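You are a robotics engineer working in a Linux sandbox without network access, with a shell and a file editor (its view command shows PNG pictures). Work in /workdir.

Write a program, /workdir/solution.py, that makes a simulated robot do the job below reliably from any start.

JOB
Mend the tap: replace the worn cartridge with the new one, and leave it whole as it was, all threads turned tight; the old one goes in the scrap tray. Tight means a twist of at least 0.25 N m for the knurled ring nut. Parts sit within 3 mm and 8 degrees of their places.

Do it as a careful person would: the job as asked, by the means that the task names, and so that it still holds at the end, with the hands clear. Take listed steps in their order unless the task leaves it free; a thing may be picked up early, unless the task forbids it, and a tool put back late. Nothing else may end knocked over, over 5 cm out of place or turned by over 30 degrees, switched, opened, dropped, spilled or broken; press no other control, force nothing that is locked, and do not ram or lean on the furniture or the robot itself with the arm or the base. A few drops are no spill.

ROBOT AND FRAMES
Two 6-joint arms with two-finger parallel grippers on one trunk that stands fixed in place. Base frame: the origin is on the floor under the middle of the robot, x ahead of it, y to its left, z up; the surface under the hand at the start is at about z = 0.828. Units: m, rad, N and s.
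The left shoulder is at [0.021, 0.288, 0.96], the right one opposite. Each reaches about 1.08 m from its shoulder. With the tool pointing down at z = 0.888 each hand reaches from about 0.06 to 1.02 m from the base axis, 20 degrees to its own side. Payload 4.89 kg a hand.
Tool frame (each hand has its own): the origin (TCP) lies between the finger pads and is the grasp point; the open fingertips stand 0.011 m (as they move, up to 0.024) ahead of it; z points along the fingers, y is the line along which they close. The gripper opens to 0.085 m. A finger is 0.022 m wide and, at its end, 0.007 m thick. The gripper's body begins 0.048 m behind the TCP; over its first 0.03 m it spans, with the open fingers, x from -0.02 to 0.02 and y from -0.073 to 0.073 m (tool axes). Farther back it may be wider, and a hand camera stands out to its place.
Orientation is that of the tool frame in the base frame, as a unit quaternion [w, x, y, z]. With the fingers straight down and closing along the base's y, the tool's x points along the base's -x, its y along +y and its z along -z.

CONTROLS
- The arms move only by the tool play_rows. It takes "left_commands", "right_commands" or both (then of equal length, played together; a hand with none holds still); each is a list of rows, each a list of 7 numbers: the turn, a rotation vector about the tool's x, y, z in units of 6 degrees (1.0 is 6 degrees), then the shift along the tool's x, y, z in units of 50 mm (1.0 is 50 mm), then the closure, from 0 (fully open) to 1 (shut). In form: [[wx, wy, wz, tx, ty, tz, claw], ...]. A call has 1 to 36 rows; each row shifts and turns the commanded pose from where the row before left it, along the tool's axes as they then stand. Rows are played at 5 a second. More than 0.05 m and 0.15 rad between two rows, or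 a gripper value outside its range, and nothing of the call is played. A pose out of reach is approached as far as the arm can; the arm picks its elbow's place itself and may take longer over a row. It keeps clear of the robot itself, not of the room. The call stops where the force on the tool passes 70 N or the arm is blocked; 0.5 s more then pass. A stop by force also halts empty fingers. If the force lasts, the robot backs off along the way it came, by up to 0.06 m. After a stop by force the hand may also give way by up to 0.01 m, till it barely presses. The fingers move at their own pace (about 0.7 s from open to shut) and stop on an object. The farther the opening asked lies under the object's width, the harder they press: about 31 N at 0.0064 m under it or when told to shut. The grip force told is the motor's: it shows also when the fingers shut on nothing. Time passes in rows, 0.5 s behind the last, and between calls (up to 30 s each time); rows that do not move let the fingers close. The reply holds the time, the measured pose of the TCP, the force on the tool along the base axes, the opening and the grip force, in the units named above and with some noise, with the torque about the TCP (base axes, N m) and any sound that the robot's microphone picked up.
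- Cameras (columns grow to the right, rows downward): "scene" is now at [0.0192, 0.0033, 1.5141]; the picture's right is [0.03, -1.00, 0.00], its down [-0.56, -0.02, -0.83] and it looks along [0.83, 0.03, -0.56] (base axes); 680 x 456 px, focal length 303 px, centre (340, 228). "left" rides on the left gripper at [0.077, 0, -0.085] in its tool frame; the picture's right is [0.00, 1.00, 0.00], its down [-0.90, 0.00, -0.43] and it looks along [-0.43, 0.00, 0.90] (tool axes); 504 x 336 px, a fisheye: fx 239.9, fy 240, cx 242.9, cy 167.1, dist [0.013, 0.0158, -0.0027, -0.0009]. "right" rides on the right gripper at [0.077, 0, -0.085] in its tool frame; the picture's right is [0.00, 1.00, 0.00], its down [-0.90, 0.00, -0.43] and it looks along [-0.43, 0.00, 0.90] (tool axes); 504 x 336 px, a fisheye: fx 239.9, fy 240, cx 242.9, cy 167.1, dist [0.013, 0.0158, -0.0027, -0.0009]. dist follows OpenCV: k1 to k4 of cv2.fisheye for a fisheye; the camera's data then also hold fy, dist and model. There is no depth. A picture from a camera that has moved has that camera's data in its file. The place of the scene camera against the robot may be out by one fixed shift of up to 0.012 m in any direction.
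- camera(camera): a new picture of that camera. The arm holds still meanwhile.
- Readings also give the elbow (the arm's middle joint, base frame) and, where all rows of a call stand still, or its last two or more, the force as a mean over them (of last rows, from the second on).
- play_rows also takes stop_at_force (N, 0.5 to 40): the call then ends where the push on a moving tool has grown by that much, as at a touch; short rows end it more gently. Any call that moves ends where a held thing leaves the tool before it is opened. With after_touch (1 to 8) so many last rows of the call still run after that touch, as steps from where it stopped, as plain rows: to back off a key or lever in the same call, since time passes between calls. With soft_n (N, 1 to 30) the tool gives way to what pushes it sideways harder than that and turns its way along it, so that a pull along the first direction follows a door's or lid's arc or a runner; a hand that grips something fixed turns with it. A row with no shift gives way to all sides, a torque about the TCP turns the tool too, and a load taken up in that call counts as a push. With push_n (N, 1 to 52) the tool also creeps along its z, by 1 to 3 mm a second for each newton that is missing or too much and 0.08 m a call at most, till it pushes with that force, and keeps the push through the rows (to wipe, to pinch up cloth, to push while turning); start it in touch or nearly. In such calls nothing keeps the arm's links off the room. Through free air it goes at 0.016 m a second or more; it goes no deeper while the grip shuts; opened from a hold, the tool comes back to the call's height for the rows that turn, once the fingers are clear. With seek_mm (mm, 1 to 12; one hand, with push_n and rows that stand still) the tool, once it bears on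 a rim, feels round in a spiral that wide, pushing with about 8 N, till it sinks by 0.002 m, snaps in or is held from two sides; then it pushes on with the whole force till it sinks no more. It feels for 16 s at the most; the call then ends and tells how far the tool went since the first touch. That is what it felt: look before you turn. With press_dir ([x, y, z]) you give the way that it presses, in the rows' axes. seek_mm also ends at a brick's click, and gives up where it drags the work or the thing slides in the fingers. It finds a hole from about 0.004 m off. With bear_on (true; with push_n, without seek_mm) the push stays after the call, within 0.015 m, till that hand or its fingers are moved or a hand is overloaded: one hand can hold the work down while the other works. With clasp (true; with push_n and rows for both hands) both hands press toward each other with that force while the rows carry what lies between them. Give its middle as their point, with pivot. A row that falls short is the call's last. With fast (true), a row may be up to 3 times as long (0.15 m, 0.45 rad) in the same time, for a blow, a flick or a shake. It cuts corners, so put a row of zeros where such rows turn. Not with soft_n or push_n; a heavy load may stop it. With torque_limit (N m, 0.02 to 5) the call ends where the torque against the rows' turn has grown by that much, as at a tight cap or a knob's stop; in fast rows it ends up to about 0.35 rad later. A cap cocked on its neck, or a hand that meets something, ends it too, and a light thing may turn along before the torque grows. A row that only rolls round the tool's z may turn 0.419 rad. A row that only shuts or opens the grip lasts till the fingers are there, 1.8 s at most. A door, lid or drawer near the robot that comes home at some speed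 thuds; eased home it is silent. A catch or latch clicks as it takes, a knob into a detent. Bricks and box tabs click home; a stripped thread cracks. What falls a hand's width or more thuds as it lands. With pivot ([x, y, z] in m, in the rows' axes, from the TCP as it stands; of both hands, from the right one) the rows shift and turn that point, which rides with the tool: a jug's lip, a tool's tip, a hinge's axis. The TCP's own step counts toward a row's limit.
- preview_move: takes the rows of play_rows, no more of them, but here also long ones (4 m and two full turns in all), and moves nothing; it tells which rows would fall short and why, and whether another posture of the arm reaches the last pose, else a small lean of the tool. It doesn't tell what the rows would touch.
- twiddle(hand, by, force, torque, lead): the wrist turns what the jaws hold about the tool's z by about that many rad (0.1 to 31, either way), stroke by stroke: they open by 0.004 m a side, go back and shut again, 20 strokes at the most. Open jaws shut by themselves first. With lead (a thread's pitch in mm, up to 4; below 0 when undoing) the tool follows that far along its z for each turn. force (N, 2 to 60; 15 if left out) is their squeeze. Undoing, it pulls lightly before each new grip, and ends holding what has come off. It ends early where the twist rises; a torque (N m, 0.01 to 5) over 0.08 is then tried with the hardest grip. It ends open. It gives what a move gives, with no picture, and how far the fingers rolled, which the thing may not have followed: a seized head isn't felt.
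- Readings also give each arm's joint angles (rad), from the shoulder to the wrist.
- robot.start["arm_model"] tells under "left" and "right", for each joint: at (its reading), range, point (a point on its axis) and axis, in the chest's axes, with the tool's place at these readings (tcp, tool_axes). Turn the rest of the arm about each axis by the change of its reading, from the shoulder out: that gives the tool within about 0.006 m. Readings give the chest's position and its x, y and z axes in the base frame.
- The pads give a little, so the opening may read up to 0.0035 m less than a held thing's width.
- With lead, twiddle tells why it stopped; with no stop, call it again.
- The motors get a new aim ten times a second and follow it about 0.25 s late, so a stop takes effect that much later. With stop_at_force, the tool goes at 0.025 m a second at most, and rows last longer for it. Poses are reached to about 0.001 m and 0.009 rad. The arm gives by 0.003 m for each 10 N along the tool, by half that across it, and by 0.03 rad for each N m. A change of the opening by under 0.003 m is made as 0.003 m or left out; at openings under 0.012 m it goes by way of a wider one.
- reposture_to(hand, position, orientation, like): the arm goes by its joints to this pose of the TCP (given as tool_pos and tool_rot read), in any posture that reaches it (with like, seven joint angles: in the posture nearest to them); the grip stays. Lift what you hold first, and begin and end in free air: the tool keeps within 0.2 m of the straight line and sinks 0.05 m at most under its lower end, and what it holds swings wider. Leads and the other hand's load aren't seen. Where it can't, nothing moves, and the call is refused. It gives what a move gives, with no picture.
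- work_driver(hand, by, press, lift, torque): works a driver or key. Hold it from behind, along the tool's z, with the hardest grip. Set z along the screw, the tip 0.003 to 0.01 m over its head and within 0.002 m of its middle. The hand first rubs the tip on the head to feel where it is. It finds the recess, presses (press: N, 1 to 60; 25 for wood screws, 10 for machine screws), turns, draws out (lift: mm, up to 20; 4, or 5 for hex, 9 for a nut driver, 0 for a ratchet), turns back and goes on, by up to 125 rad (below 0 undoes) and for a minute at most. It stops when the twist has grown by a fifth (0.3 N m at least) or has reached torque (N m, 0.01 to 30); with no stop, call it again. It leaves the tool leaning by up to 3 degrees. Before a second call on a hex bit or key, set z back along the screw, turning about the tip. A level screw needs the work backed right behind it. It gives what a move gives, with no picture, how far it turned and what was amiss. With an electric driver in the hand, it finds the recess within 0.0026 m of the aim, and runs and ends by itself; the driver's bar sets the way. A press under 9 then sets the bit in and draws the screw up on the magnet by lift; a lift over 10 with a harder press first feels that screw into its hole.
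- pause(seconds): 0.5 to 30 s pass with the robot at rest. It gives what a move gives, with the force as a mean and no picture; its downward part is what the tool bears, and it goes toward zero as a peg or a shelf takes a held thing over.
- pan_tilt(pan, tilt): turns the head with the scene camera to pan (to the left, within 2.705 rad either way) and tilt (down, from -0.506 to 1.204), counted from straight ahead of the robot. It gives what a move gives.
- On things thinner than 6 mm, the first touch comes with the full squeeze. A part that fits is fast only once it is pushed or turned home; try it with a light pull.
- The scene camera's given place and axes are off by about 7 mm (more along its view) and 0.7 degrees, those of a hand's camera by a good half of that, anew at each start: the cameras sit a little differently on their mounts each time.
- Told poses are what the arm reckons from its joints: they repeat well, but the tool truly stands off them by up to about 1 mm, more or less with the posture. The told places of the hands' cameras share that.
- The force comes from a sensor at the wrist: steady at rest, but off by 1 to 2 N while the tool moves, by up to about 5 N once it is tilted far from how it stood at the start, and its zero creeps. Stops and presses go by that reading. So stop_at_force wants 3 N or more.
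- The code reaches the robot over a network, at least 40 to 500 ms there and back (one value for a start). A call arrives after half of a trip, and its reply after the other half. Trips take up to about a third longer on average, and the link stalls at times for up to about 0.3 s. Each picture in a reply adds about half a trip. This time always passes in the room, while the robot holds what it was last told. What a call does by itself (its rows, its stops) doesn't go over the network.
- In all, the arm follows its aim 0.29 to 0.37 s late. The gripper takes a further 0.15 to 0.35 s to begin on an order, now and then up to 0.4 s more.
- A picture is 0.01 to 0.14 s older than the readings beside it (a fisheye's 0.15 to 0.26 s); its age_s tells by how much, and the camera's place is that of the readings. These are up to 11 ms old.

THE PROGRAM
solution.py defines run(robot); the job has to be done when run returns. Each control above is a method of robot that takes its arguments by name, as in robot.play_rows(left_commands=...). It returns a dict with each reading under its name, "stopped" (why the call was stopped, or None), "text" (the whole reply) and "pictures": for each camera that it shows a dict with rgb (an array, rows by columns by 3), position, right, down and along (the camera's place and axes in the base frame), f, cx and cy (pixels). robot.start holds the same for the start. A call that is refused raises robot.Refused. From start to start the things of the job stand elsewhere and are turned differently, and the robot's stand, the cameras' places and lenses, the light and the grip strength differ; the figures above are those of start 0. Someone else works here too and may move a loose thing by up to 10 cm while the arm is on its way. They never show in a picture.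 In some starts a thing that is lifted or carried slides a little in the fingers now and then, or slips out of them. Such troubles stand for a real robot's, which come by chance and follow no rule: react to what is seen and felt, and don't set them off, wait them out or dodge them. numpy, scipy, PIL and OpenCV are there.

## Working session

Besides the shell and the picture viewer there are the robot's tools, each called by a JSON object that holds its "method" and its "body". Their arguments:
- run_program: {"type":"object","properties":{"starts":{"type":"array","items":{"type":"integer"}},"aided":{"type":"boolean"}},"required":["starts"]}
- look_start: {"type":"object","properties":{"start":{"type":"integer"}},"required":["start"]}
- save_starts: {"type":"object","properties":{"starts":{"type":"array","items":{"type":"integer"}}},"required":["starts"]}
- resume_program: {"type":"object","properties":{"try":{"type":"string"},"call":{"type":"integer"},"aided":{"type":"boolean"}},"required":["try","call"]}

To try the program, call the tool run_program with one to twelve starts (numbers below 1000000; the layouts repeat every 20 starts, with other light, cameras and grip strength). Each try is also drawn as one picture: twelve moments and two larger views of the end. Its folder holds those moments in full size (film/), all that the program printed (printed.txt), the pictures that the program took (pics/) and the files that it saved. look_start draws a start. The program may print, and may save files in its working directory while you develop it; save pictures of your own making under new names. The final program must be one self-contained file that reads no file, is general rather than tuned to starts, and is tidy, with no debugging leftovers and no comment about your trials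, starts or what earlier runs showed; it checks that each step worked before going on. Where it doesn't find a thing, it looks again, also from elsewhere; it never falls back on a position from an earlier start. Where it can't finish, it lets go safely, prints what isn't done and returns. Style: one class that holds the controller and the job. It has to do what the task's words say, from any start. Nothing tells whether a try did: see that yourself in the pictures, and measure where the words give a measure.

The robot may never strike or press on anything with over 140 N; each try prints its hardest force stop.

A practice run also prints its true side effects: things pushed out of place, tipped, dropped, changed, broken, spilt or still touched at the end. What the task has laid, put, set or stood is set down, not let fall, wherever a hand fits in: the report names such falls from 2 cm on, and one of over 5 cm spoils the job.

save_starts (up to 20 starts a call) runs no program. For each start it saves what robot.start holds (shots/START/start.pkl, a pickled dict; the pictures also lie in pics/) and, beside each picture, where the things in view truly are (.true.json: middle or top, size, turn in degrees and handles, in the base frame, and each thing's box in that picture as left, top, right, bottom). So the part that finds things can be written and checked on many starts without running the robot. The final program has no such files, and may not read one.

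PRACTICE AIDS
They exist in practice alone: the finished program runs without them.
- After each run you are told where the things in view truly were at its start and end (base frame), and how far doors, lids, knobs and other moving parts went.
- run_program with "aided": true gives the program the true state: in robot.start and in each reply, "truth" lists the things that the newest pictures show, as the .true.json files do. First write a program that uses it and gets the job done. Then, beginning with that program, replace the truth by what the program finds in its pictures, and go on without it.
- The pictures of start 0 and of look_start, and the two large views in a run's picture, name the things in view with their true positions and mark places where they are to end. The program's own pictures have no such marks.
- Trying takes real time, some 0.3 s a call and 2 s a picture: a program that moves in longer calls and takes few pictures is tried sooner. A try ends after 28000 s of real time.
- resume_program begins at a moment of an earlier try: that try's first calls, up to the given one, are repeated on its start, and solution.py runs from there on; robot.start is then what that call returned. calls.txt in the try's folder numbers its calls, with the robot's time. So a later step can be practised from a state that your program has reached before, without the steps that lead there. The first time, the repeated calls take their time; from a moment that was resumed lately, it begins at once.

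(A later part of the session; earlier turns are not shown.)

{"method": "run_program", "body": {"starts": [3,5,7,9,10,11,12,13,14,15], "aided": true}}

```text
start 3: the program ran to its end; ended at 632 s after 319 calls; force stops 0; side effects: none; picture: runs/015_start3/film.png
truly, at the start (base frame, m): spare mixer tap middle [0.596, 0.132, 0.895], turned -112.0 degrees; new cartridge middle [0.612, 0.32, 0.868], turned -76.0 degrees; cover dome middle [0.625, 0.12, 0.964], turned -112.0 degrees; tap lever middle [0.595, 0.133, 0.999], turned -112.0 degrees; scrap tray top [0.656, -0.117, 0.832], turned -86.0 degrees; tap parts tray middle [0.614, 0.39, 0.834], turned -90.0 degrees
truly, at the end (base frame, m): spare mixer tap middle [0.596, 0.132, 0.895], turned -112.0 degrees; cover dome middle [0.625, 0.12, 0.964], turned -112.0 degrees; tap lever middle [0.595, 0.132, 0.999], turned -112.0 degrees; worn cartridge middle [0.657, -0.118, 0.868], turned -117.0 degrees; scrap tray top [0.656, -0.117, 0.832], turned -86.0 degrees; tap parts tray middle [0.614, 0.39, 0.834], turned -90.0 degrees; paper tissue middle [0.61, -0.6, 0.828], its own corners [[0.537, -0.556, 0.828], [0.566, -0.673, 0.828], [0.683, -0.644, 0.828], [0.654, -0.527, 0.828]], 100% lying open
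truly, parts that move: battery tester test button slides from 0 (shut) to 3 (open) mm: -0 at the start, -0 to -0 on the way, -0 at the end; top centre bench drawer slides from 0 (shut) to 380 (open) mm: 0 at the start, 0 to 0 on the way, 0 at the end; wax warmer heat dial turns from 0 (shut) to 180 (open) degrees: 0 at the start, 0 to 0 on the way, 0 at the end; middle centre bench drawer slides from 0 (shut) to 380 (open) mm: 0 at the start, 0 to 0 on the way, 0 at the end; ultraviolet box lid turns from 0 (shut) to 100 (open) degrees: -0 at the start, -0 to -0 on the way, -0 at the end; top right bench drawer slides from 0 (shut) to 380 (open) mm: 0 at the start, 0 to 0 on the way, 0 at the end
The tap is mended.
t 632.1 calls 319 cpu 31

start 5: the program ran to its end; ended at 765 s after 375 calls; force stops 0; side effects: none; picture: runs/015_start5/film.png
truly, at the start (base frame, m): spare mixer tap middle [0.602, 0.007, 0.895], turned -111.0 degrees; new cartridge middle [0.557, 0.187, 0.868], turned 175.0 degrees; cover dome middle [0.631, -0.004, 0.964], turned -111.0 degrees; tap lever middle [0.6, 0.008, 0.999], turned -111.0 degrees; scrap tray top [0.529, -0.236, 0.832], turned -81.0 degrees; tap parts tray middle [0.564, 0.279, 0.834], turned -92.0 degrees; reading glasses middle [0.76, 0.1, 0.849], turned -78.0 degrees; measuring jug middle [0.79, 0.32, 0.9], turned 110.0 degrees; scrap tray middle [0.529, -0.236, 0.843], turned -81.0 degrees; silver ring middle [0.73, -0.04, 0.832], turned -90.0 degrees
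truly, at the end (base frame, m): spare mixer tap middle [0.602, 0.007, 0.895], turned -111.0 degrees; cover dome middle [0.631, -0.004, 0.964], turned -111.0 degrees; tap lever middle [0.6, 0.008, 0.999], turned -110.0 degrees; worn cartridge middle [0.53, -0.236, 0.868], turned -141.0 degrees; scrap tray top [0.529, -0.236, 0.832], turned -81.0 degrees; mixer tap leaflet middle [0.573, 0.66, 0.961], turned -92.0 degrees; tap parts tray middle [0.564, 0.279, 0.834], turned -92.0 degrees
truly, parts that move: battery tester test button slides from 0 (shut) to 3 (open) mm: -0 at the start, -0 to -0 on the way, -0 at the end; scent diffuser mist button slides from 0 (shut) to 3 (open) mm: -0 at the start, -0 to -0 on the way, -0 at the end; top centre bench drawer slides from 0 (shut) to 380 (open) mm: 0 at the start, 0 to 0 on the way, 0 at the end; wax warmer heat dial turns from 0 (shut) to 180 (open) degrees: 0 at the start, 0 to 0 on the way, 0 at the end; middle centre bench drawer slides from 0 (shut) to 380 (open) mm: 0 at the start, 0 to 0 on the way, 0 at the end; ultraviolet box lid turns from 0 (shut) to 100 (open) degrees: -0 at the start, -0 to -0 on the way, -0 at the end; top right bench drawer slides from 0 (shut) to 380 (open) mm: 0 at the start, 0 to 0 on the way, 0 at the end
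Trouble while trying to press on the dome: the dome does not go onto its seat
Trouble while trying to press on the dome: the dome does not go onto its seat
Trouble while trying to press on the dome: the dome does not go onto its seat
Trouble while trying to press on the dome: the dome does not go onto its seat
Trouble while trying to press on the dome: the dome does not go onto its seat
Trouble while trying to press on the lever: the lever does not go onto its seat
The tap is mended.
t 765.4 calls 375 cpu 37

start 7: the program ran to its end; ended at 302 s after 190 calls; force stops 0; side effects: mx dome is still touched; picture: runs/015_start7/film.png
truly, at the start (base frame, m): spare mixer tap middle [0.57, -0.034, 0.895], turned -89.0 degrees; new cartridge middle [0.537, 0.172, 0.868], turned 77.0 degrees; cover dome middle [0.601, -0.034, 0.964], turned -89.0 degrees; tap lever middle [0.568, -0.034, 0.999], turned -89.0 degrees; scrap tray top [0.523, -0.234, 0.832], turned -71.0 degrees; tap parts tray middle [0.51, 0.276, 0.834], turned -96.0 degrees; measuring jug middle [0.74, 0.32, 0.9], turned 110.0 degrees; reading glasses middle [0.71, 0.1, 0.849], turned -78.0 degrees; scrap tray middle [0.523, -0.234, 0.843], turned -71.0 degrees
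truly, at the end (base frame, m): spare mixer tap middle [0.57, -0.034, 0.895], turned -89.0 degrees; new cartridge middle [0.537, 0.172, 0.868], turned 77.0 degrees; knurled ring nut middle [0.601, -0.034, 0.961], turned -89.0 degrees; cover dome middle [0.4, 0.42, 1.19], turned -90.0 degrees; tap lever middle [0.486, 0.339, 0.849], turned -96.0 degrees; worn cartridge middle [0.599, -0.034, 0.964], turned -89.0 degrees; scrap tray top [0.523, -0.234, 0.832], turned -71.0 degrees; tap parts tray middle [0.51, 0.276, 0.834], turned -96.0 degrees; ultraviolet box start button middle [0.663, -0.56, 0.861], slid to -0.0 (shut 0.0, open 0.003); paper tissue middle [0.51, -0.7, 0.828], its own corners [[0.437, -0.656, 0.828], [0.466, -0.773, 0.828], [0.583, -0.744, 0.828], [0.554, -0.627, 0.828]], 100% lying open
truly, parts that move: ultraviolet box start button slides from 0 (shut) to 3 (open) mm: -0 at the start, -0 to -0 on the way, -0 at the end; battery tester test button slides from 0 (shut) to 3 (open) mm: -0 at the start, -0 to -0 on the way, -0 at the end; scent diffuser lid turns from 0 (shut) to 110 (open) degrees: -0 at the start, -0 to -0 on the way, -0 at the end; scent diffuser mist button slides from 0 (shut) to 3 (open) mm: -0 at the start, -0 to -0 on the way, -0 at the end; top centre bench drawer slides from 0 (shut) to 380 (open) mm: 0 at the start, 0 to 0 on the way, 0 at the end; wax warmer heat dial turns from 0 (shut) to 180 (open) degrees: 0 at the start, 0 to 0 on the way, 0 at the end
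s line, as far along as the tool got
Trouble while trying to take off the dome: the left hand was stopped in row 2 (left hand): the force on the tool changed by as much as was asked; the commanded pose now lies on the row's line, as far along as the tool got
Trouble while trying to take off the dome: the left hand was stopped in row 1 (left hand): the force on the tool changed by as much as was asked; the commanded pose now lies on the row's line, as far along as the tool got
Trouble while trying to take off the dome: the left hand was stopped in row 1 (left hand): the force on the tool changed by as much as was asked; the commanded pose now lies on the row's line, as far along as the tool got
Trouble while trying to take off the dome: the left hand was stopped in row 1 (left hand): the force on the tool changed by as much as was asked; the commanded pose now lies on the row's line, as far along as the tool got
Trouble while trying to clear the left hand: the left hand was stopped in row 1 (left hand): the force on the tool changed by as much as was asked; the commanded pose now lies on the row's line, as far along as the tool got
Trouble while trying to clear the left hand: the left hand was stopped in row 1 (left hand): the force on the tool changed by as much as was asked; the commanded pose now lies on the row's line, as far along as the tool got
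Trouble while trying to clear the left hand: the left hand was stopped in row 2 (left hand): the force on the tool changed by as much as was asked; the commanded pose now lies on the row's line, as far along as the tool got
Trouble while trying to clear the left hand: the left hand was stopped in row 2 (left hand): the force on the tool changed by as much as was asked; the commanded pose now lies on the row's line, as far along as the tool got
Trouble while trying to clear the left hand: the left hand was stopped in row 1 (left hand): the force on the tool changed by as much as was asked; the commanded pose now lies on the row's line, as far along as the tool got
Trouble while trying to clear the left hand: the left hand was stopped in row 2 (left hand): the force on the tool changed by as much as was asked; the commanded pose now lies on the row's line, as far along as the tool got
Not done: take off the dome; take off the ring nut; put the worn cartridge in the scrap tray; put in the new cartridge; screw the ring nut tight; press on the dome; press on the lever; check the scrap tray
t 301.5 calls 190 cpu 33

start 9: the program ran to its end; ended at 269 s after 187 calls; force stops 0; side effects: mx dome is still touched; picture: runs/015_start9/film.png
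truly, at the start (base frame, m): spare mixer tap middle [0.527, 0.045, 0.895], turned -120.0 degrees; new cartridge middle [0.555, 0.212, 0.868], turned 61.0 degrees; cover dome middle [0.554, 0.03, 0.964], turned -120.0 degrees; tap lever middle [0.525, 0.046, 0.999], turned -120.0 degrees; scrap tray top [0.553, -0.192, 0.832], turned -100.0 degrees; scrap tray middle [0.553, -0.192, 0.843], turned -100.0 degrees; battery tester test button middle [0.696, -0.234, 0.851], slid to -0.0 (shut 0.0, open 0.003); rechargeable battery middle [0.68, -0.15, 0.853], turned -80.0 degrees; rechargeable battery middle [0.7, -0.115, 0.853], turned -80.0 degrees; battery tester middle [0.73, -0.23, 0.848], turned -84.0 degrees; ultraviolet box lid middle [0.734, -0.43, 0.885], turned to -0.0 degrees (shut 0.0, open 100.0)
truly, at the end (base frame, m): spare mixer tap middle [0.527, 0.045, 0.895], turned -120.0 degrees; new cartridge middle [0.555, 0.212, 0.868], turned 61.0 degrees; knurled ring nut middle [0.554, 0.03, 0.961], turned -120.0 degrees; cover dome middle [0.396, 0.42, 1.191], turned -90.0 degrees; tap lever middle [0.47, 0.371, 0.849], turned -84.0 degrees; worn cartridge middle [0.552, 0.031, 0.964], turned -120.0 degrees; scrap tray top [0.553, -0.192, 0.832], turned -100.0 degrees; tap parts tray middle [0.507, 0.316, 0.834], turned -84.0 degrees; mixer tap leaflet middle [0.505, 0.701, 0.961], turned -88.0 degrees; paper tissue middle [0.51, -0.65, 0.828], its own corners [[0.437, -0.606, 0.828], [0.466, -0.723, 0.828], [0.583, -0.694, 0.828], [0.554, -0.577, 0.828]], 100% lying open; ultraviolet box start button middle [0.663, -0.51, 0.861], slid to -0.0 (shut 0.0, open 0.003)
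truly, parts that move: battery tester test button slides from 0 (shut) to 3 (open) mm: -0 at the start, -0 to -0 on the way, -0 at the end; ultraviolet box lid turns from 0 (shut) to 100 (open) degrees: -0 at the start, -0 to -0 on the way, -0 at the end; ultraviolet box start button slides from 0 (shut) to 3 (open) mm: -0 at the start, -0 to -0 on the way, -0 at the end; top centre bench drawer slides from 0 (shut) to 380 (open) mm: 0 at the start, 0 to 0 on the way, 0 at the end; scent diffuser mist button slides from 0 (shut) to 3 (open) mm: -0 at the start, -0 to -0 on the way, -0 at the end; wax warmer heat dial turns from 0 (shut) to 180 (open) degrees: 0 at the start, 0 to 0 on the way, 0 at the end
s line, as far along as the tool got
Trouble while trying to take off the dome: the left hand was stopped in row 1 (left hand): the force on the tool changed by as much as was asked; the commanded pose now lies on the row's line, as far along as the tool got
Trouble while trying to take off the dome: the left hand was stopped in row 1 (left hand): the force on the tool changed by as much as was asked; the commanded pose now lies on the row's line, as far along as the tool got
Trouble while trying to take off the dome: the left hand was stopped in row 1 (left hand): the force on the tool changed by as much as was asked; the commanded pose now lies on the row's line, as far along as the tool got
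Trouble while trying to take off the dome: the left hand was stopped in row 1 (left hand): the force on the tool changed by as much as was asked; the commanded pose now lies on the row's line, as far along as the tool got
Trouble while trying to clear the left hand: the left hand was stopped in row 1 (left hand): the force on the tool changed by as much as was asked; the commanded pose now lies on the row's line, as far along as the tool got
Trouble while trying to clear the left hand: the left hand was stopped in row 1 (left hand): the force on the tool changed by as much as was asked; the commanded pose now lies on the row's line, as far along as the tool got
Trouble while trying to clear the left hand: the left hand was stopped in row 1 (left hand): the force on the tool changed by as much as was asked; the commanded pose now lies on the row's line, as far along as the tool got
Trouble while trying to clear the left hand: the left hand was stopped in row 1 (left hand): the force on the tool changed by as much as was asked; the commanded pose now lies on the row's line, as far along as the tool got
Trouble while trying to clear the left hand: the left hand was stopped in row 1 (left hand): the force on the tool changed by as much as was asked; the commanded pose now lies on the row's line, as far along as the tool got
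Trouble while trying to clear the left hand: the left hand was stopped in row 1 (left hand): the force on the tool changed by as much as was asked; the commanded pose now lies on the row's line, as far along as the tool got
Not done: take off the dome; take off the ring nut; put the worn cartridge in the scrap tray; put in the new cartridge; screw the ring nut tight; press on the dome; press on the lever; check the scrap tray
t 269.3 calls 187 cpu 28

start 10: the program ran to its end; ended at 526 s after 249 calls; force stops 0; side effects: mx dome is still touched; picture: runs/015_start10/film.png
truly, at the start (base frame, m): spare mixer tap middle [0.579, -0.041, 0.895], turned -65.0 degrees; new cartridge middle [0.528, 0.145, 0.868], turned 158.0 degrees; cover dome middle [0.607, -0.028, 0.964], turned -65.0 degrees; tap lever middle [0.578, -0.042, 0.999], turned -65.0 degrees; scrap tray top [0.508, -0.296, 0.832], turned -82.0 degrees; scrap tray middle [0.508, -0.296, 0.843], turned -82.0 degrees; rechargeable battery middle [0.73, -0.25, 0.853], turned -80.0 degrees; rechargeable battery middle [0.75, -0.215, 0.853], turned -80.0 degrees; battery tester test button middle [0.746, -0.334, 0.851], slid to -0.0 (shut 0.0, open 0.003); battery tester middle [0.78, -0.33, 0.848], turned -84.0 degrees; silver ring middle [0.73, -0.09, 0.832], turned -90.0 degrees; rinsing cup middle [0.85, -0.17, 0.874], turned -90.0 degrees; ultraviolet box lid middle [0.784, -0.53, 0.885], turned to -0.0 degrees (shut 0.0, open 100.0)
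truly, at the end (base frame, m): spare mixer tap middle [0.579, -0.041, 0.895], turned -65.0 degrees; new cartridge middle [0.528, 0.145, 0.868], turned 158.0 degrees; knurled ring nut middle [0.607, -0.028, 0.961], turned -65.0 degrees; cover dome middle [0.405, 0.419, 1.191], turned -90.0 degrees; tap lever middle [0.572, 0.307, 0.849], turned -86.0 degrees; worn cartridge middle [0.605, -0.028, 0.964], turned -65.0 degrees; scrap tray top [0.508, -0.296, 0.832], turned -82.0 degrees; scrap tray middle [0.508, -0.296, 0.843], turned -82.0 degrees; tap parts tray middle [0.554, 0.247, 0.834], turned -86.0 degrees; mixer tap leaflet middle [0.576, 0.698, 0.961], turned -87.0 degrees
truly, parts that move: battery tester test button slides from 0 (shut) to 3 (open) mm: -0 at the start, -0 to -0 on the way, -0 at the end; ultraviolet box lid turns from 0 (shut) to 100 (open) degrees: -0 at the start, -0 to -0 on the way, -0 at the end; top centre bench drawer slides from 0 (shut) to 380 (open) mm: 0 at the start, 0 to 0 on the way, 0 at the end; wax warmer heat dial turns from 0 (shut) to 180 (open) degrees: 0 at the start, 0 to 0 on the way, 0 at the end; ultrasonic cleaner start button slides from 0 (shut) to 3 (open) mm: -0 at the start, -0 to -0 on the way, -0 at the end; nail lamp full minute button slides from 0 (shut) to 3 (open) mm: -0 at the start, -0 to -0 on the way, -0 at the end; wax warmer lid turns from 0 (shut) to 100 (open) degrees: -0 at the start, -0 to -0 on the way, -0 at the end; ultrasonic cleaner lid turns from 0 (shut) to 100 (open) degrees: -0 at the start, -0 to -0 on the way, -0 at the end
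s line, as far along as the tool got
Trouble while trying to take off the dome: the left hand was stopped in row 1 (left hand): the force on the tool changed by as much as was asked; the commanded pose now lies on the row's line, as far along as the tool got
Trouble while trying to take off the dome: the left hand was stopped in row 1 (left hand): the force on the tool changed by as much as was asked; the commanded pose now lies on the row's line, as far along as the tool got
Trouble while trying to take off the dome: the left hand was stopped in row 1 (left hand): the force on the tool changed by as much as was asked; the commanded pose now lies on the row's line, as far along as the tool got
Trouble while trying to take off the dome: the left hand was stopped in row 1 (left hand): the force on the tool changed by as much as was asked; the commanded pose now lies on the row's line, as far along as the tool got
Trouble while trying to clear the left hand: the left hand was stopped in row 1 (left hand): the force on the tool changed by as much as was asked; the commanded pose now lies on the row's line, as far along as the tool got
Trouble while trying to clear the left hand: the left hand was stopped in row 1 (left hand): the force on the tool changed by as much as was asked; the commanded pose now lies on the row's line, as far along as the tool got
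Trouble while trying to clear the left hand: the left hand was stopped in row 1 (left hand): the force on the tool changed by as much as was asked; the commanded pose now lies on the row's line, as far along as the tool got
Trouble while trying to clear the left hand: the left hand was stopped in row 1 (left hand): the force on the tool changed by as much as was asked; the commanded pose now lies on the row's line, as far along as the tool got
Trouble while trying to clear the left hand: the left hand was stopped in row 1 (left hand): the force on the tool changed by as much as was asked; the commanded pose now lies on the row's line, as far along as the tool got
Trouble while trying to clear the left hand: the left hand was stopped in row 1 (left hand): the force on the tool changed by as much as was asked; the commanded pose now lies on the row's line, as far along as the tool got
Not done: take off the dome; take off the ring nut; put the worn cartridge in the scrap tray; put in the new cartridge; screw the ring nut tight; press on the dome; press on the lever; check the scrap tray
t 526.1 calls 249 cpu 61

start 11: the program ran to its end; ended at 680 s after 355 calls; force stops 0; side effects: none; picture: runs/015_start11/film.png
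truly, at the start (base frame, m): spare mixer tap middle [0.504, -0.056, 0.895], turned -117.0 degrees; new cartridge middle [0.484, 0.132, 0.868], turned 77.0 degrees; cover dome middle [0.532, -0.069, 0.964], turned -117.0 degrees; tap lever middle [0.503, -0.055, 0.999], turned -117.0 degrees; scrap tray top [0.546, -0.292, 0.832], turned -82.0 degrees; scrap tray middle [0.546, -0.292, 0.843], turned -82.0 degrees; rechargeable battery middle [0.68, -0.25, 0.853], turned -80.0 degrees; rechargeable battery middle [0.7, -0.215, 0.853], turned -80.0 degrees; battery tester test button middle [0.696, -0.334, 0.851], slid to -0.0 (shut 0.0, open 0.003); tap parts tray middle [0.512, 0.208, 0.834], turned -94.0 degrees; battery tester middle [0.73, -0.33, 0.848], turned -84.0 degrees; silver ring middle [0.68, -0.09, 0.832], turned -90.0 degrees; rinsing cup middle [0.8, -0.17, 0.874], turned -90.0 degrees; ultraviolet box lid middle [0.734, -0.53, 0.885], turned to -0.0 degrees (shut 0.0, open 100.0); measuring jug middle [0.74, 0.27, 0.9], turned 110.0 degrees
truly, at the end (base frame, m): spare mixer tap middle [0.504, -0.056, 0.895], turned -117.0 degrees; cover dome middle [0.532, -0.069, 0.964], turned -117.0 degrees; tap lever middle [0.503, -0.055, 0.999], turned -117.0 degrees; worn cartridge middle [0.548, -0.291, 0.868], turned -142.0 degrees; scrap tray top [0.546, -0.292, 0.832], turned -82.0 degrees; mixer tap leaflet middle [0.531, 0.653, 0.961], turned -90.0 degrees; scrap tray middle [0.546, -0.292, 0.843], turned -82.0 degrees; tap parts tray middle [0.512, 0.208, 0.834], turned -94.0 degrees; ultraviolet box start button middle [0.663, -0.61, 0.861], slid to -0.0 (shut 0.0, open 0.003)
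truly, parts that move: battery tester test button slides from 0 (shut) to 3 (open) mm: -0 at the start, -0 to -0 on the way, -0 at the end; ultraviolet box lid turns from 0 (shut) to 100 (open) degrees: -0 at the start, -0 to -0 on the way, -0 at the end; ultraviolet box start button slides from 0 (shut) to 3 (open) mm: -0 at the start, -0 to -0 on the way, -0 at the end; top centre bench drawer slides from 0 (shut) to 380 (open) mm: 0 at the start, 0 to 0 on the way, 0 at the end; wax warmer heat dial turns from 0 (shut) to 180 (open) degrees: 0 at the start, 0 to 0 on the way, 0 at the end; middle centre bench drawer slides from 0 (shut) to 380 (open) mm: 0 at the start, 0 to 0 on the way, 0 at the end; top right bench drawer slides from 0 (shut) to 380 (open) mm: 0 at the start, 0 to 0 on the way, 0 at the end
Trouble while trying to put in the new cartridge: the new cartridge is not at its seat
The tap is mended.
t 680.2 calls 355 cpu 34

start 12: the program ran to its end; ended at 278 s after 193 calls; force stops 0; side effects: mx dome is still touched; picture: runs/015_start12/film.png
truly, at the start (base frame, m): spare mixer tap middle [0.613, 0.008, 0.895], turned -71.0 degrees; new cartridge middle [0.595, 0.217, 0.868], turned 36.0 degrees; cover dome middle [0.642, 0.018, 0.964], turned -71.0 degrees; tap lever middle [0.611, 0.008, 0.999], turned -71.0 degrees; scrap tray top [0.597, -0.205, 0.832], turned -122.0 degrees; scrap tray middle [0.597, -0.205, 0.843], turned -122.0 degrees; rechargeable battery middle [0.78, -0.2, 0.853], turned -80.0 degrees; rechargeable battery middle [0.8, -0.165, 0.853], turned -80.0 degrees; battery tester test button middle [0.796, -0.284, 0.851], slid to -0.0 (shut 0.0, open 0.003)
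truly, at the end (base frame, m): spare mixer tap middle [0.613, 0.008, 0.895], turned -71.0 degrees; new cartridge middle [0.595, 0.217, 0.868], turned 36.0 degrees; knurled ring nut middle [0.642, 0.018, 0.961], turned -71.0 degrees; cover dome middle [0.401, 0.421, 1.19], turned -90.0 degrees; tap lever middle [0.62, 0.347, 0.849], turned -90.0 degrees; worn cartridge middle [0.64, 0.018, 0.964], turned -71.0 degrees; scrap tray top [0.597, -0.205, 0.832], turned -122.0 degrees; mixer tap leaflet middle [0.615, 0.669, 0.961], turned -86.0 degrees; tap parts tray middle [0.614, 0.29, 0.834], turned -90.0 degrees
truly, parts that move: battery tester test button slides from 0 (shut) to 3 (open) mm: -0 at the start, -0 to -0 on the way, -0 at the end; top centre bench drawer slides from 0 (shut) to 380 (open) mm: 0 at the start, 0 to 0 on the way, 0 at the end; wax warmer heat dial turns from 0 (shut) to 180 (open) degrees: 0 at the start, 0 to 0 on the way, 0 at the end; ultrasonic cleaner start button slides from 0 (shut) to 3 (open) mm: -0 at the start, -0 to -0 on the way, -0 at the end
s line, as far along as the tool got
Trouble while trying to take off the dome: the left hand was stopped in row 1 (left hand): the force on the tool changed by as much as was asked; the commanded pose now lies on the row's line, as far along as the tool got
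Trouble while trying to take off the dome: the left hand was stopped in row 1 (left hand): the force on the tool changed by as much as was asked; the commanded pose now lies on the row's line, as far along as the tool got
Trouble while trying to take off the dome: the left hand was stopped in row 1 (left hand): the force on the tool changed by as much as was asked; the commanded pose now lies on the row's line, as far along as the tool got
Trouble while trying to take off the dome: the left hand was stopped in row 1 (left hand): the force on the tool changed by as much as was asked; the commanded pose now lies on the row's line, as far along as the tool got
Trouble while trying to clear the left hand: the left hand was stopped in row 1 (left hand): the force on the tool changed by as much as was asked; the commanded pose now lies on the row's line, as far along as the tool got
Trouble while trying to clear the left hand: the left hand was stopped in row 1 (left hand): the force on the tool changed by as much as was asked; the commanded pose now lies on the row's line, as far along as the tool got
Trouble while trying to clear the left hand: the left hand was stopped in row 1 (left hand): the force on the tool changed by as much as was asked; the commanded pose now lies on the row's line, as far along as the tool got
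Trouble while trying to clear the left hand: the left hand was stopped in row 1 (left hand): the force on the tool changed by as much as was asked; the commanded pose now lies on the row's line, as far along as the tool got
Trouble while trying to clear the left hand: the left hand was stopped in row 1 (left hand): the force on the tool changed by as much as was asked; the commanded pose now lies on the row's line, as far along as the tool got
Trouble while trying to clear the left hand: the left hand was stopped in row 1 (left hand): the force on the tool changed by as much as was asked; the commanded pose now lies on the row's line, as far along as the tool got
Not done: take off the dome; take off the ring nut; put the worn cartridge in the scrap tray; put in the new cartridge; screw the ring nut tight; press on the dome; press on the lever; check the scrap tray
t 277.5 calls 193 cpu 32

start 13: the program ran to its end; ended at 424 s after 247 calls; force stops 0; side effects: mx dome is still touched; picture: runs/015_start13/film.png
truly, at the start (base frame, m): spare mixer tap middle [0.525, -0.046, 0.895], turned -88.0 degrees; new cartridge middle [0.606, 0.16, 0.868], turned -132.0 degrees; cover dome middle [0.556, -0.045, 0.964], turned -88.0 degrees; tap lever middle [0.524, -0.046, 0.999], turned -88.0 degrees; scrap tray top [0.578, -0.284, 0.832], turned -101.0 degrees; scrap tray middle [0.578, -0.284, 0.843], turned -101.0 degrees; rechargeable battery middle [0.73, -0.25, 0.853], turned -80.0 degrees
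truly, at the end (base frame, m): spare mixer tap middle [0.525, -0.046, 0.895], turned -88.0 degrees; new cartridge middle [0.606, 0.16, 0.868], turned -132.0 degrees; knurled ring nut middle [0.556, -0.045, 0.961], turned -88.0 degrees; cover dome middle [0.396, 0.42, 1.191], turned -90.0 degrees; tap lever middle [0.534, 0.319, 0.849], turned -93.0 degrees; worn cartridge middle [0.554, -0.045, 0.964], turned -88.0 degrees; scrap tray top [0.578, -0.284, 0.832], turned -101.0 degrees; tap parts tray middle [0.56, 0.258, 0.834], turned -93.0 degrees; scrap tray middle [0.578, -0.284, 0.843], turned -101.0 degrees; mixer tap leaflet middle [0.561, 0.729, 0.961], turned -87.0 degrees
truly, parts that move: battery tester test button slides from 0 (shut) to 3 (open) mm: -0 at the start, -0 to -0 on the way, -0 at the end; wax warmer heat dial turns from 0 (shut) to 180 (open) degrees: 0 at the start, 0 to 0 on the way, 0 at the end; top centre bench drawer slides from 0 (shut) to 380 (open) mm: 0 at the start, 0 to 0 on the way, 0 at the end
s line, as far along as the tool got
Trouble while trying to take off the dome: the left hand was stopped in row 2 (left hand): the force on the tool changed by as much as was asked; the commanded pose now lies on the row's line, as far along as the tool got
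Trouble while trying to take off the dome: the left hand was stopped in row 2 (left hand): the force on the tool changed by as much as was asked; the commanded pose now lies on the row's line, as far along as the tool got
Trouble while trying to take off the dome: the left hand was stopped in row 1 (left hand): the force on the tool changed by as much as was asked; the commanded pose now lies on the row's line, as far along as the tool got
Trouble while trying to take off the dome: the left hand was stopped in row 1 (left hand): the force on the tool changed by as much as was asked; the commanded pose now lies on the row's line, as far along as the tool got
Trouble while trying to clear the left hand: the left hand was stopped in row 2 (left hand): the force on the tool changed by as much as was asked; the commanded pose now lies on the row's line, as far along as the tool got
Trouble while trying to clear the left hand: the left hand was stopped in row 2 (left hand): the force on the tool changed by as much as was asked; the commanded pose now lies on the row's line, as far along as the tool got
Trouble while trying to clear the left hand: the left hand was stopped in row 2 (left hand): the force on the tool changed by as much as was asked; the commanded pose now lies on the row's line, as far along as the tool got
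Trouble while trying to clear the left hand: the left hand was stopped in row 2 (left hand): the force on the tool changed by as much as was asked; the commanded pose now lies on the row's line, as far along as the tool got
Trouble while trying to clear the left hand: the left hand was stopped in row 2 (left hand): the force on the tool changed by as much as was asked; the commanded pose now lies on the row's line, as far along as the tool got
Trouble while trying to clear the left hand: the left hand was stopped in row 2 (left hand): the force on the tool changed by as much as was asked; the commanded pose now lies on the row's line, as far along as the tool got
Not done: take off the dome; take off the ring nut; put the worn cartridge in the scrap tray; put in the new cartridge; screw the ring nut tight; press on the dome; press on the lever; check the scrap tray
t 423.8 calls 247 cpu 73

start 14: the program ran to its end; ended at 658 s after 319 calls; force stops 0; side effects: none; picture: runs/015_start14/film.png
truly, at the start (base frame, m): spare mixer tap middle [0.612, -0.062, 0.895], turned -67.0 degrees; new cartridge middle [0.64, 0.149, 0.868], turned -55.0 degrees; cover dome middle [0.641, -0.051, 0.964], turned -67.0 degrees; tap lever middle [0.611, -0.063, 0.999], turned -67.0 degrees; scrap tray top [0.591, -0.298, 0.832], turned -72.0 degrees; tap parts tray middle [0.62, 0.225, 0.834], turned -93.0 degrees; scrap tray middle [0.591, -0.298, 0.843], turned -72.0 degrees; reading glasses middle [0.81, 0.05, 0.849], turned -78.0 degrees; measuring jug middle [0.84, 0.27, 0.9], turned 110.0 degrees; rechargeable battery middle [0.78, -0.25, 0.853], turned -80.0 degrees
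truly, at the end (base frame, m): spare mixer tap middle [0.612, -0.062, 0.895], turned -67.0 degrees; cover dome middle [0.641, -0.051, 0.964], turned -67.0 degrees; tap lever middle [0.611, -0.063, 0.999], turned -67.0 degrees; worn cartridge middle [0.593, -0.298, 0.868], turned -73.0 degrees; scrap tray top [0.591, -0.298, 0.832], turned -72.0 degrees; mixer tap leaflet middle [0.604, 0.65, 0.961], turned -89.0 degrees; scrap tray middle [0.591, -0.298, 0.843], turned -72.0 degrees
truly, parts that move: battery tester test button slides from 0 (shut) to 3 (open) mm: -0 at the start, -0 to -0 on the way, -0 at the end; scent diffuser mist button slides from 0 (shut) to 3 (open) mm: -0 at the start, -0 to -0 on the way, -0 at the end; top centre bench drawer slides from 0 (shut) to 380 (open) mm: 0 at the start, 0 to 0 on the way, 0 at the end; wax warmer heat dial turns from 0 (shut) to 180 (open) degrees: 0 at the start, 0 to 0 on the way, 0 at the end; middle centre bench drawer slides from 0 (shut) to 380 (open) mm: 0 at the start, 0 to 0 on the way, 0 at the end; ultraviolet box lid turns from 0 (shut) to 100 (open) degrees: -0 at the start, -0 to -0 on the way, -0 at the end; top right bench drawer slides from 0 (shut) to 380 (open) mm: 0 at the start, 0 to 0 on the way, 0 at the end; ultrasonic cleaner start button slides from 0 (shut) to 3 (open) mm: -0 at the start, -0 to -0 on the way, -0 at the end
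The tap is mended.
t 657.7 calls 319 cpu 34

start 15: the program ran to its end; ended at 620 s after 325 calls; force stops 0; side effects: none; picture: runs/015_start15/film.png
truly, at the start (base frame, m): spare mixer tap middle [0.543, 0.042, 0.895], turned -113.0 degrees; new cartridge middle [0.575, 0.265, 0.868], turned -19.0 degrees; cover dome middle [0.572, 0.03, 0.964], turned -113.0 degrees; tap lever middle [0.542, 0.042, 0.999], turned -113.0 degrees; scrap tray top [0.547, -0.194, 0.832], turned -104.0 degrees; tap parts tray middle [0.58, 0.337, 0.834], turned -91.0 degrees
truly, at the end (base frame, m): spare mixer tap middle [0.543, 0.042, 0.895], turned -113.0 degrees; cover dome middle [0.572, 0.03, 0.964], turned -113.0 degrees; tap lever middle [0.542, 0.042, 0.999], turned -112.0 degrees; worn cartridge middle [0.549, -0.192, 0.868], turned -134.0 degrees; scrap tray top [0.547, -0.194, 0.832], turned -104.0 degrees; tap parts tray middle [0.58, 0.337, 0.834], turned -91.0 degrees; paper tissue middle [0.56, -0.65, 0.828], its own corners [[0.487, -0.606, 0.828], [0.516, -0.723, 0.828], [0.633, -0.694, 0.828], [0.604, -0.577, 0.828]], 100% lying open
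truly, parts that move: battery tester test button slides from 0 (shut) to 3 (open) mm: -0 at the start, -0 to -0 on the way, -0 at the end; scent diffuser mist button slides from 0 (shut) to 3 (open) mm: -0 at the start, -0 to -0 on the way, -0 at the end; wax warmer heat dial turns from 0 (shut) to 180 (open) degrees: 0 at the start, 0 to 0 on the way, 0 at the end; top centre bench drawer slides from 0 (shut) to 380 (open) mm: 0 at the start, 0 to 0 on the way, 0 at the end; middle centre bench drawer slides from 0 (shut) to 380 (open) mm: 0 at the start, 0 to 0 on the way, 0 at the end; ultraviolet box lid turns from 0 (shut) to 100 (open) degrees: -0 at the start, -0 to -0 on the way, -0 at the end; top right bench drawer slides from 0 (shut) to 380 (open) mm: 0 at the start, 0 to 0 on the way, 0 at the end; ultraviolet box start button slides from 0 (shut) to 3 (open) mm: -0 at the start, -0 to -0 on the way, -0 at the end
The tap is mended.
t 620.2 calls 325 cpu 31
```

```bash
cd /workdir; sed -i 's/^def run(robot):\n    _S.job/XX/' dev/wrap.py; awk '$1>=68 && $1<=96' runs/015_start7/log.txt | cut -c1-200; for s in 9 10 12 13; do grep -B5 -m1 '!!' runs/015_start$s/log.txt | cut -c1-200; echo; done
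```

```text
 68 t126   . l 16 at [ 451.2  244.1 1052.2] F [ 0.5  0.1 -0.4] Tz 0.01 w56.2  
 69 t127   . l 2 at [ 451.5  245.2 1018.7] F [ 0.1  0.1 -0.1] Tz 0.01 w56.2  
 71 t128   = measure_grip left dome q0.59 grip [ 0.5 -0.6 23.7] [-0.4  0.3] err [-0.9  0.7 -0.5] yaw 0.3 tilt 0.1/0 PRIOR [-0.9  1.1 -1.4] yaw 0.3 tilt 0.1/0 cpu0
 71 t128   = measure parts tray True q0.84 err [-0.4 -1.3  0.4] yaw -0.9 tilt 0.0/0 cpu0
 71 t128   = measure lever False q0.22 err [-0.2 -0.6 -0.4] yaw -0.0 tilt 0.0/0 cpu0
 71 t128   > hunt left lever
 72 t130    . l 2 at [ 451.4  244.9 1052.1] F [ 0.   0.3 -1.1] Tz -0.01 w56.2  
 73 t132    . l 7 at [ 516.9  334.8 1127.3] F [ 0.   0.2 -0.4] Tz -0.01 w56.2  
 75 t133    = measure_grip left dome q0.54 grip [ 0.5 -0.6 23.3] [-0.5  0.3] err [-1.5  0.1  0.5] yaw -0.3 tilt 0.7/1 PRIOR [-1.6  0.1  0.1] yaw -0.3 tilt 0.7/1 cpu0
 75 t133    = spot lever False q0.14  cpu1
 76 t138    . l 10 at [ 518.3  134.8 1127.4] F [ 0.   0.4 -0.4] Tz 0.01 w56.2  
 78 t139    = measure_grip left dome q0.58 grip [ 0.5 -0.6 23.8] [-0.5  0.3] err [-1.   0.6  0.1] yaw 0.2 tilt 0.4/0 PRIOR [-1.   0.6  0.6] yaw 0.2 tilt 0.4/0 cpu0
 78 t139    = spot lever True q0.39 (array([310.7, 175.1, 826.8]), 'err [-151.6 -187.2   -4.7] yaw 140.4 tilt 0.0/0') cpu1
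 79 t144   . l 12 at [ 462.2  341.6 1053. ] F [ 0.2  0.  -0.2] Tz 0.01 w56.2  
 80 t145   . l 2 at [ 462.3  341.2 1018.4] F [0.3 0.3 0.3] Tz 0.02 w56.2  
 82 t146   = measure_grip left dome q0.54 grip [ 0.5 -0.4 23.1] [-0.5  0.3] err [-0.9 -0.   0.8] yaw -0.2 tilt 0.3/0 PRIOR [-0.9 -0.2  0.1] yaw -0.2 tilt 0.3/0 cpu0
 82 t146   = measure parts tray True q0.78 err [-0.2 -1.5 -1.6] yaw -0.7 tilt 0.0/0 cpu0
 82 t146   = measure new cartridge True q0.45 err [-3.3  0.7 -0.7] yaw 90.3 tilt 0.0/0 cpu0
 83 t148   . l 4 at [462.4 340.2 953.4] F [0.1 0.1 0.3] Tz 0.01 w56.2  
 84 t150   . l 4 at [462.6 341.3 882.6] F [0.1 0.2 0. ] Tz 0.01 w56.2  
 86 t151   = measure_grip left dome q0.42 grip [ 0.5 -0.6 23.4] [-0.6  0.3] err [-0.8 -0.2 -0.1] yaw 0.3 tilt 0.3/0 PRIOR [-0.7 -0.   0.2] yaw 0.3 tilt 0.3/0 cpu0
 87 t152   . l 2 stop_a=5 at [462.2 341.1 881.6] F [ 0.2  0.5 -0.3] Tz 0.0 w56.2 the force on the tool changed by a 
 87 t152   !! the left hand was stopped in row 1 (left hand): the force on the tool changed by as much as was asked; the commanded pose now lies on the row's line, as far along as the tool got
 88 t155  . l 2 stop_a=15 at [462.1 341.1 937.1] F [ 0.3  0.2 -0.4] Tz 0.0 w56.2  
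 88 t155  > put_down left parts tray
 89 t157   . l 5 at [ 462.8  340.9 1017.7] F [ 0.2  0.2 -0.8] Tz 0.0 w56.2  
 91 t158   = measure_grip left dome q0.54 grip [ 0.5 -0.6 23.4] [-0.4  0.3] err [-1.6 -0.5 -0.4] yaw 0.3 tilt 0.3/1 PRIOR [-1.6 -0.6 -0.4] yaw 0.3 tilt 0.3/1 cpu0
 91 t158   = measure parts tray True q0.80 err [ 0.2 -1.7 -2. ] yaw -0.7 tilt 0.0/0 cpu0
 91 t158   = measure new cartridge True q0.42 err [-4.4 -1.8 -0.7] yaw -127.9 tilt 0.0/0 cpu0
 92 t161   . l 4 at [463.4 341.1 953.1] F [ 0.1 -0.1 -0.2] Tz 0.0 w56.2  
 93 t162   . l 4 at [462.2 341.  883.5] F [ 0.2  0.7 -0.1] Tz 0.0 w56.2  
 95 t164   = measure_grip left dome q0.38 grip [ 0.5 -0.6 23.2] [-0.4  0.3] err [-1.4  0.3  0.8] yaw 0.3 tilt 0.1/1 PRIOR [-1.4  0.3  0.6] yaw 0.3 tilt 0.1/1 cpu0
 96 t165   . l 2 stop_a=5 at [461.9 340.6 880.9] F [0.2 0.  0. ] Tz 0.01 w56.2 the force on the tool changed by a 
 96 t165   !! the left hand was stopped in row 2 (left hand): the force on the tool changed by as much as was asked; the commanded pose now lies on the row's line, as far along as the tool got
 79 t125   = measure new cartridge True q0.60 err [-0.4  0.5 -0.2] yaw 113.5 tilt 0.0/0 cpu0
 80 t127   . l 4 at [446.8 370.2 954.1] F [-0.2  0.4 -0.3] Tz 0.01 w56.1  
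 81 t128   . l 4 at [447.3 369.8 884.2] F [0.5 0.2 0. ] Tz 0.01 w56.1  
 83 t130   = measure_grip left dome q0.46 grip [-0.  -0.  22.2] [-0.  -0.2] err [ 0.4 -0.3  1.5] yaw -0.6 tilt 0.2/0 PRIOR [ 0.4 -0.5  1. ] yaw -0.6 tilt 0.2/0 cpu0
 84 t131   . l 1 stop_a=5 at [447.4 370.  882.1] F [0.  0.3 0.6] Tz 0.01 w56.1 the force on the tool changed by a 
 84 t131   !! the left hand was stopped in row 1 (left hand): the force on the tool changed by as much as was asked; the commanded pose now lies on the row's line, as far along as the tool got

102 t230    = measure_grip left dome q0.62 grip [ 0.1  0.4 23.2] [ 0.2 -0.3] err [-0.4  0.5 -0.3] yaw -0.2 tilt 0.4/0 PRIOR [-0.4  0.5 -0.9] yaw -0.2 tilt 0.4/0 cpu0
102 t230    = spot lever False q0.00  cpu1
103 t236    . l 17 at [ 729.4  -39.7 1127.8] F [-0.3  0.3 -0.7] Tz -0.02 w56.1  
105 t238    = measure_grip left dome q0.49 grip [ 0.1  0.2 23.3] [ 0.1 -0.3] err [-0.5  0.4 -0.5] yaw -0.2 tilt 0.4/0 PRIOR [-0.5  0.6 -0.4] yaw -0.2 tilt 0.4/0 cpu0
105 t238    = spot lever False q0.00  cpu1
105 t238    !! the lever is not to be seen

 85 t138   = measure new cartridge True q0.52 err [-1.4 -1.5  0.6] yaw -28.1 tilt 0.0/0 cpu0
 86 t139   . l 4 at [669.5 348.2 956. ] F [ 0.3 -0.7  0.1] Tz 0.02 w55.9  
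 87 t141   . l 4 at [669.6 347.7 886.8] F [ 0.  -0.5 -0.7] Tz 0.01 w55.9  
 89 t142   = measure_grip left dome q0.50 grip [-0.2 -0.2 23.1] [-0.1 -0.1] err [ 0.7 -0.5  1.3] yaw -0.1 tilt 0.4/1 PRIOR [ 0.7 -0.5  0.6] yaw -0.1 tilt 0.4/1 cpu0
 90 t143   . l 1 stop_a=5 at [669.3 347.5 884.2] F [ 0.1 -0.6  0.9] Tz 0.03 w55.9 the force on the tool changed by a 
 90 t143   !! the left hand was stopped in row 1 (left hand): the force on the tool changed by as much as was asked; the commanded pose now lies on the row's line, as far along as the tool got

 22 t 52    . l 12 at [ 565.   -50.2 1067.1] F [-0.3 -0.5 -0.2] Tz 0.01 w85.2  
 25 t 56    . l 13 at [ 581.1  249.7 1092.5] F [-0.4 -0.2 -0.1] Tz 0.01 w85.2  
 27 t 58    = measure parts tray True q0.82 err [10.3 -6.4  2.5] yaw -0.7 tilt 0.0/0 cpu0
 28 t 59    . l 1 at [ 570.1  251.5 1091.1] F [-0.1 -0.2 -0.2] Tz 0.0 w85.2  
 30 t 60    = measure parts tray True q0.79 err [ 9.9 -6.5  3.2] yaw -0.8 tilt 0.0/0 cpu0
 30 t 60    !! the views of the tap do not agree
```

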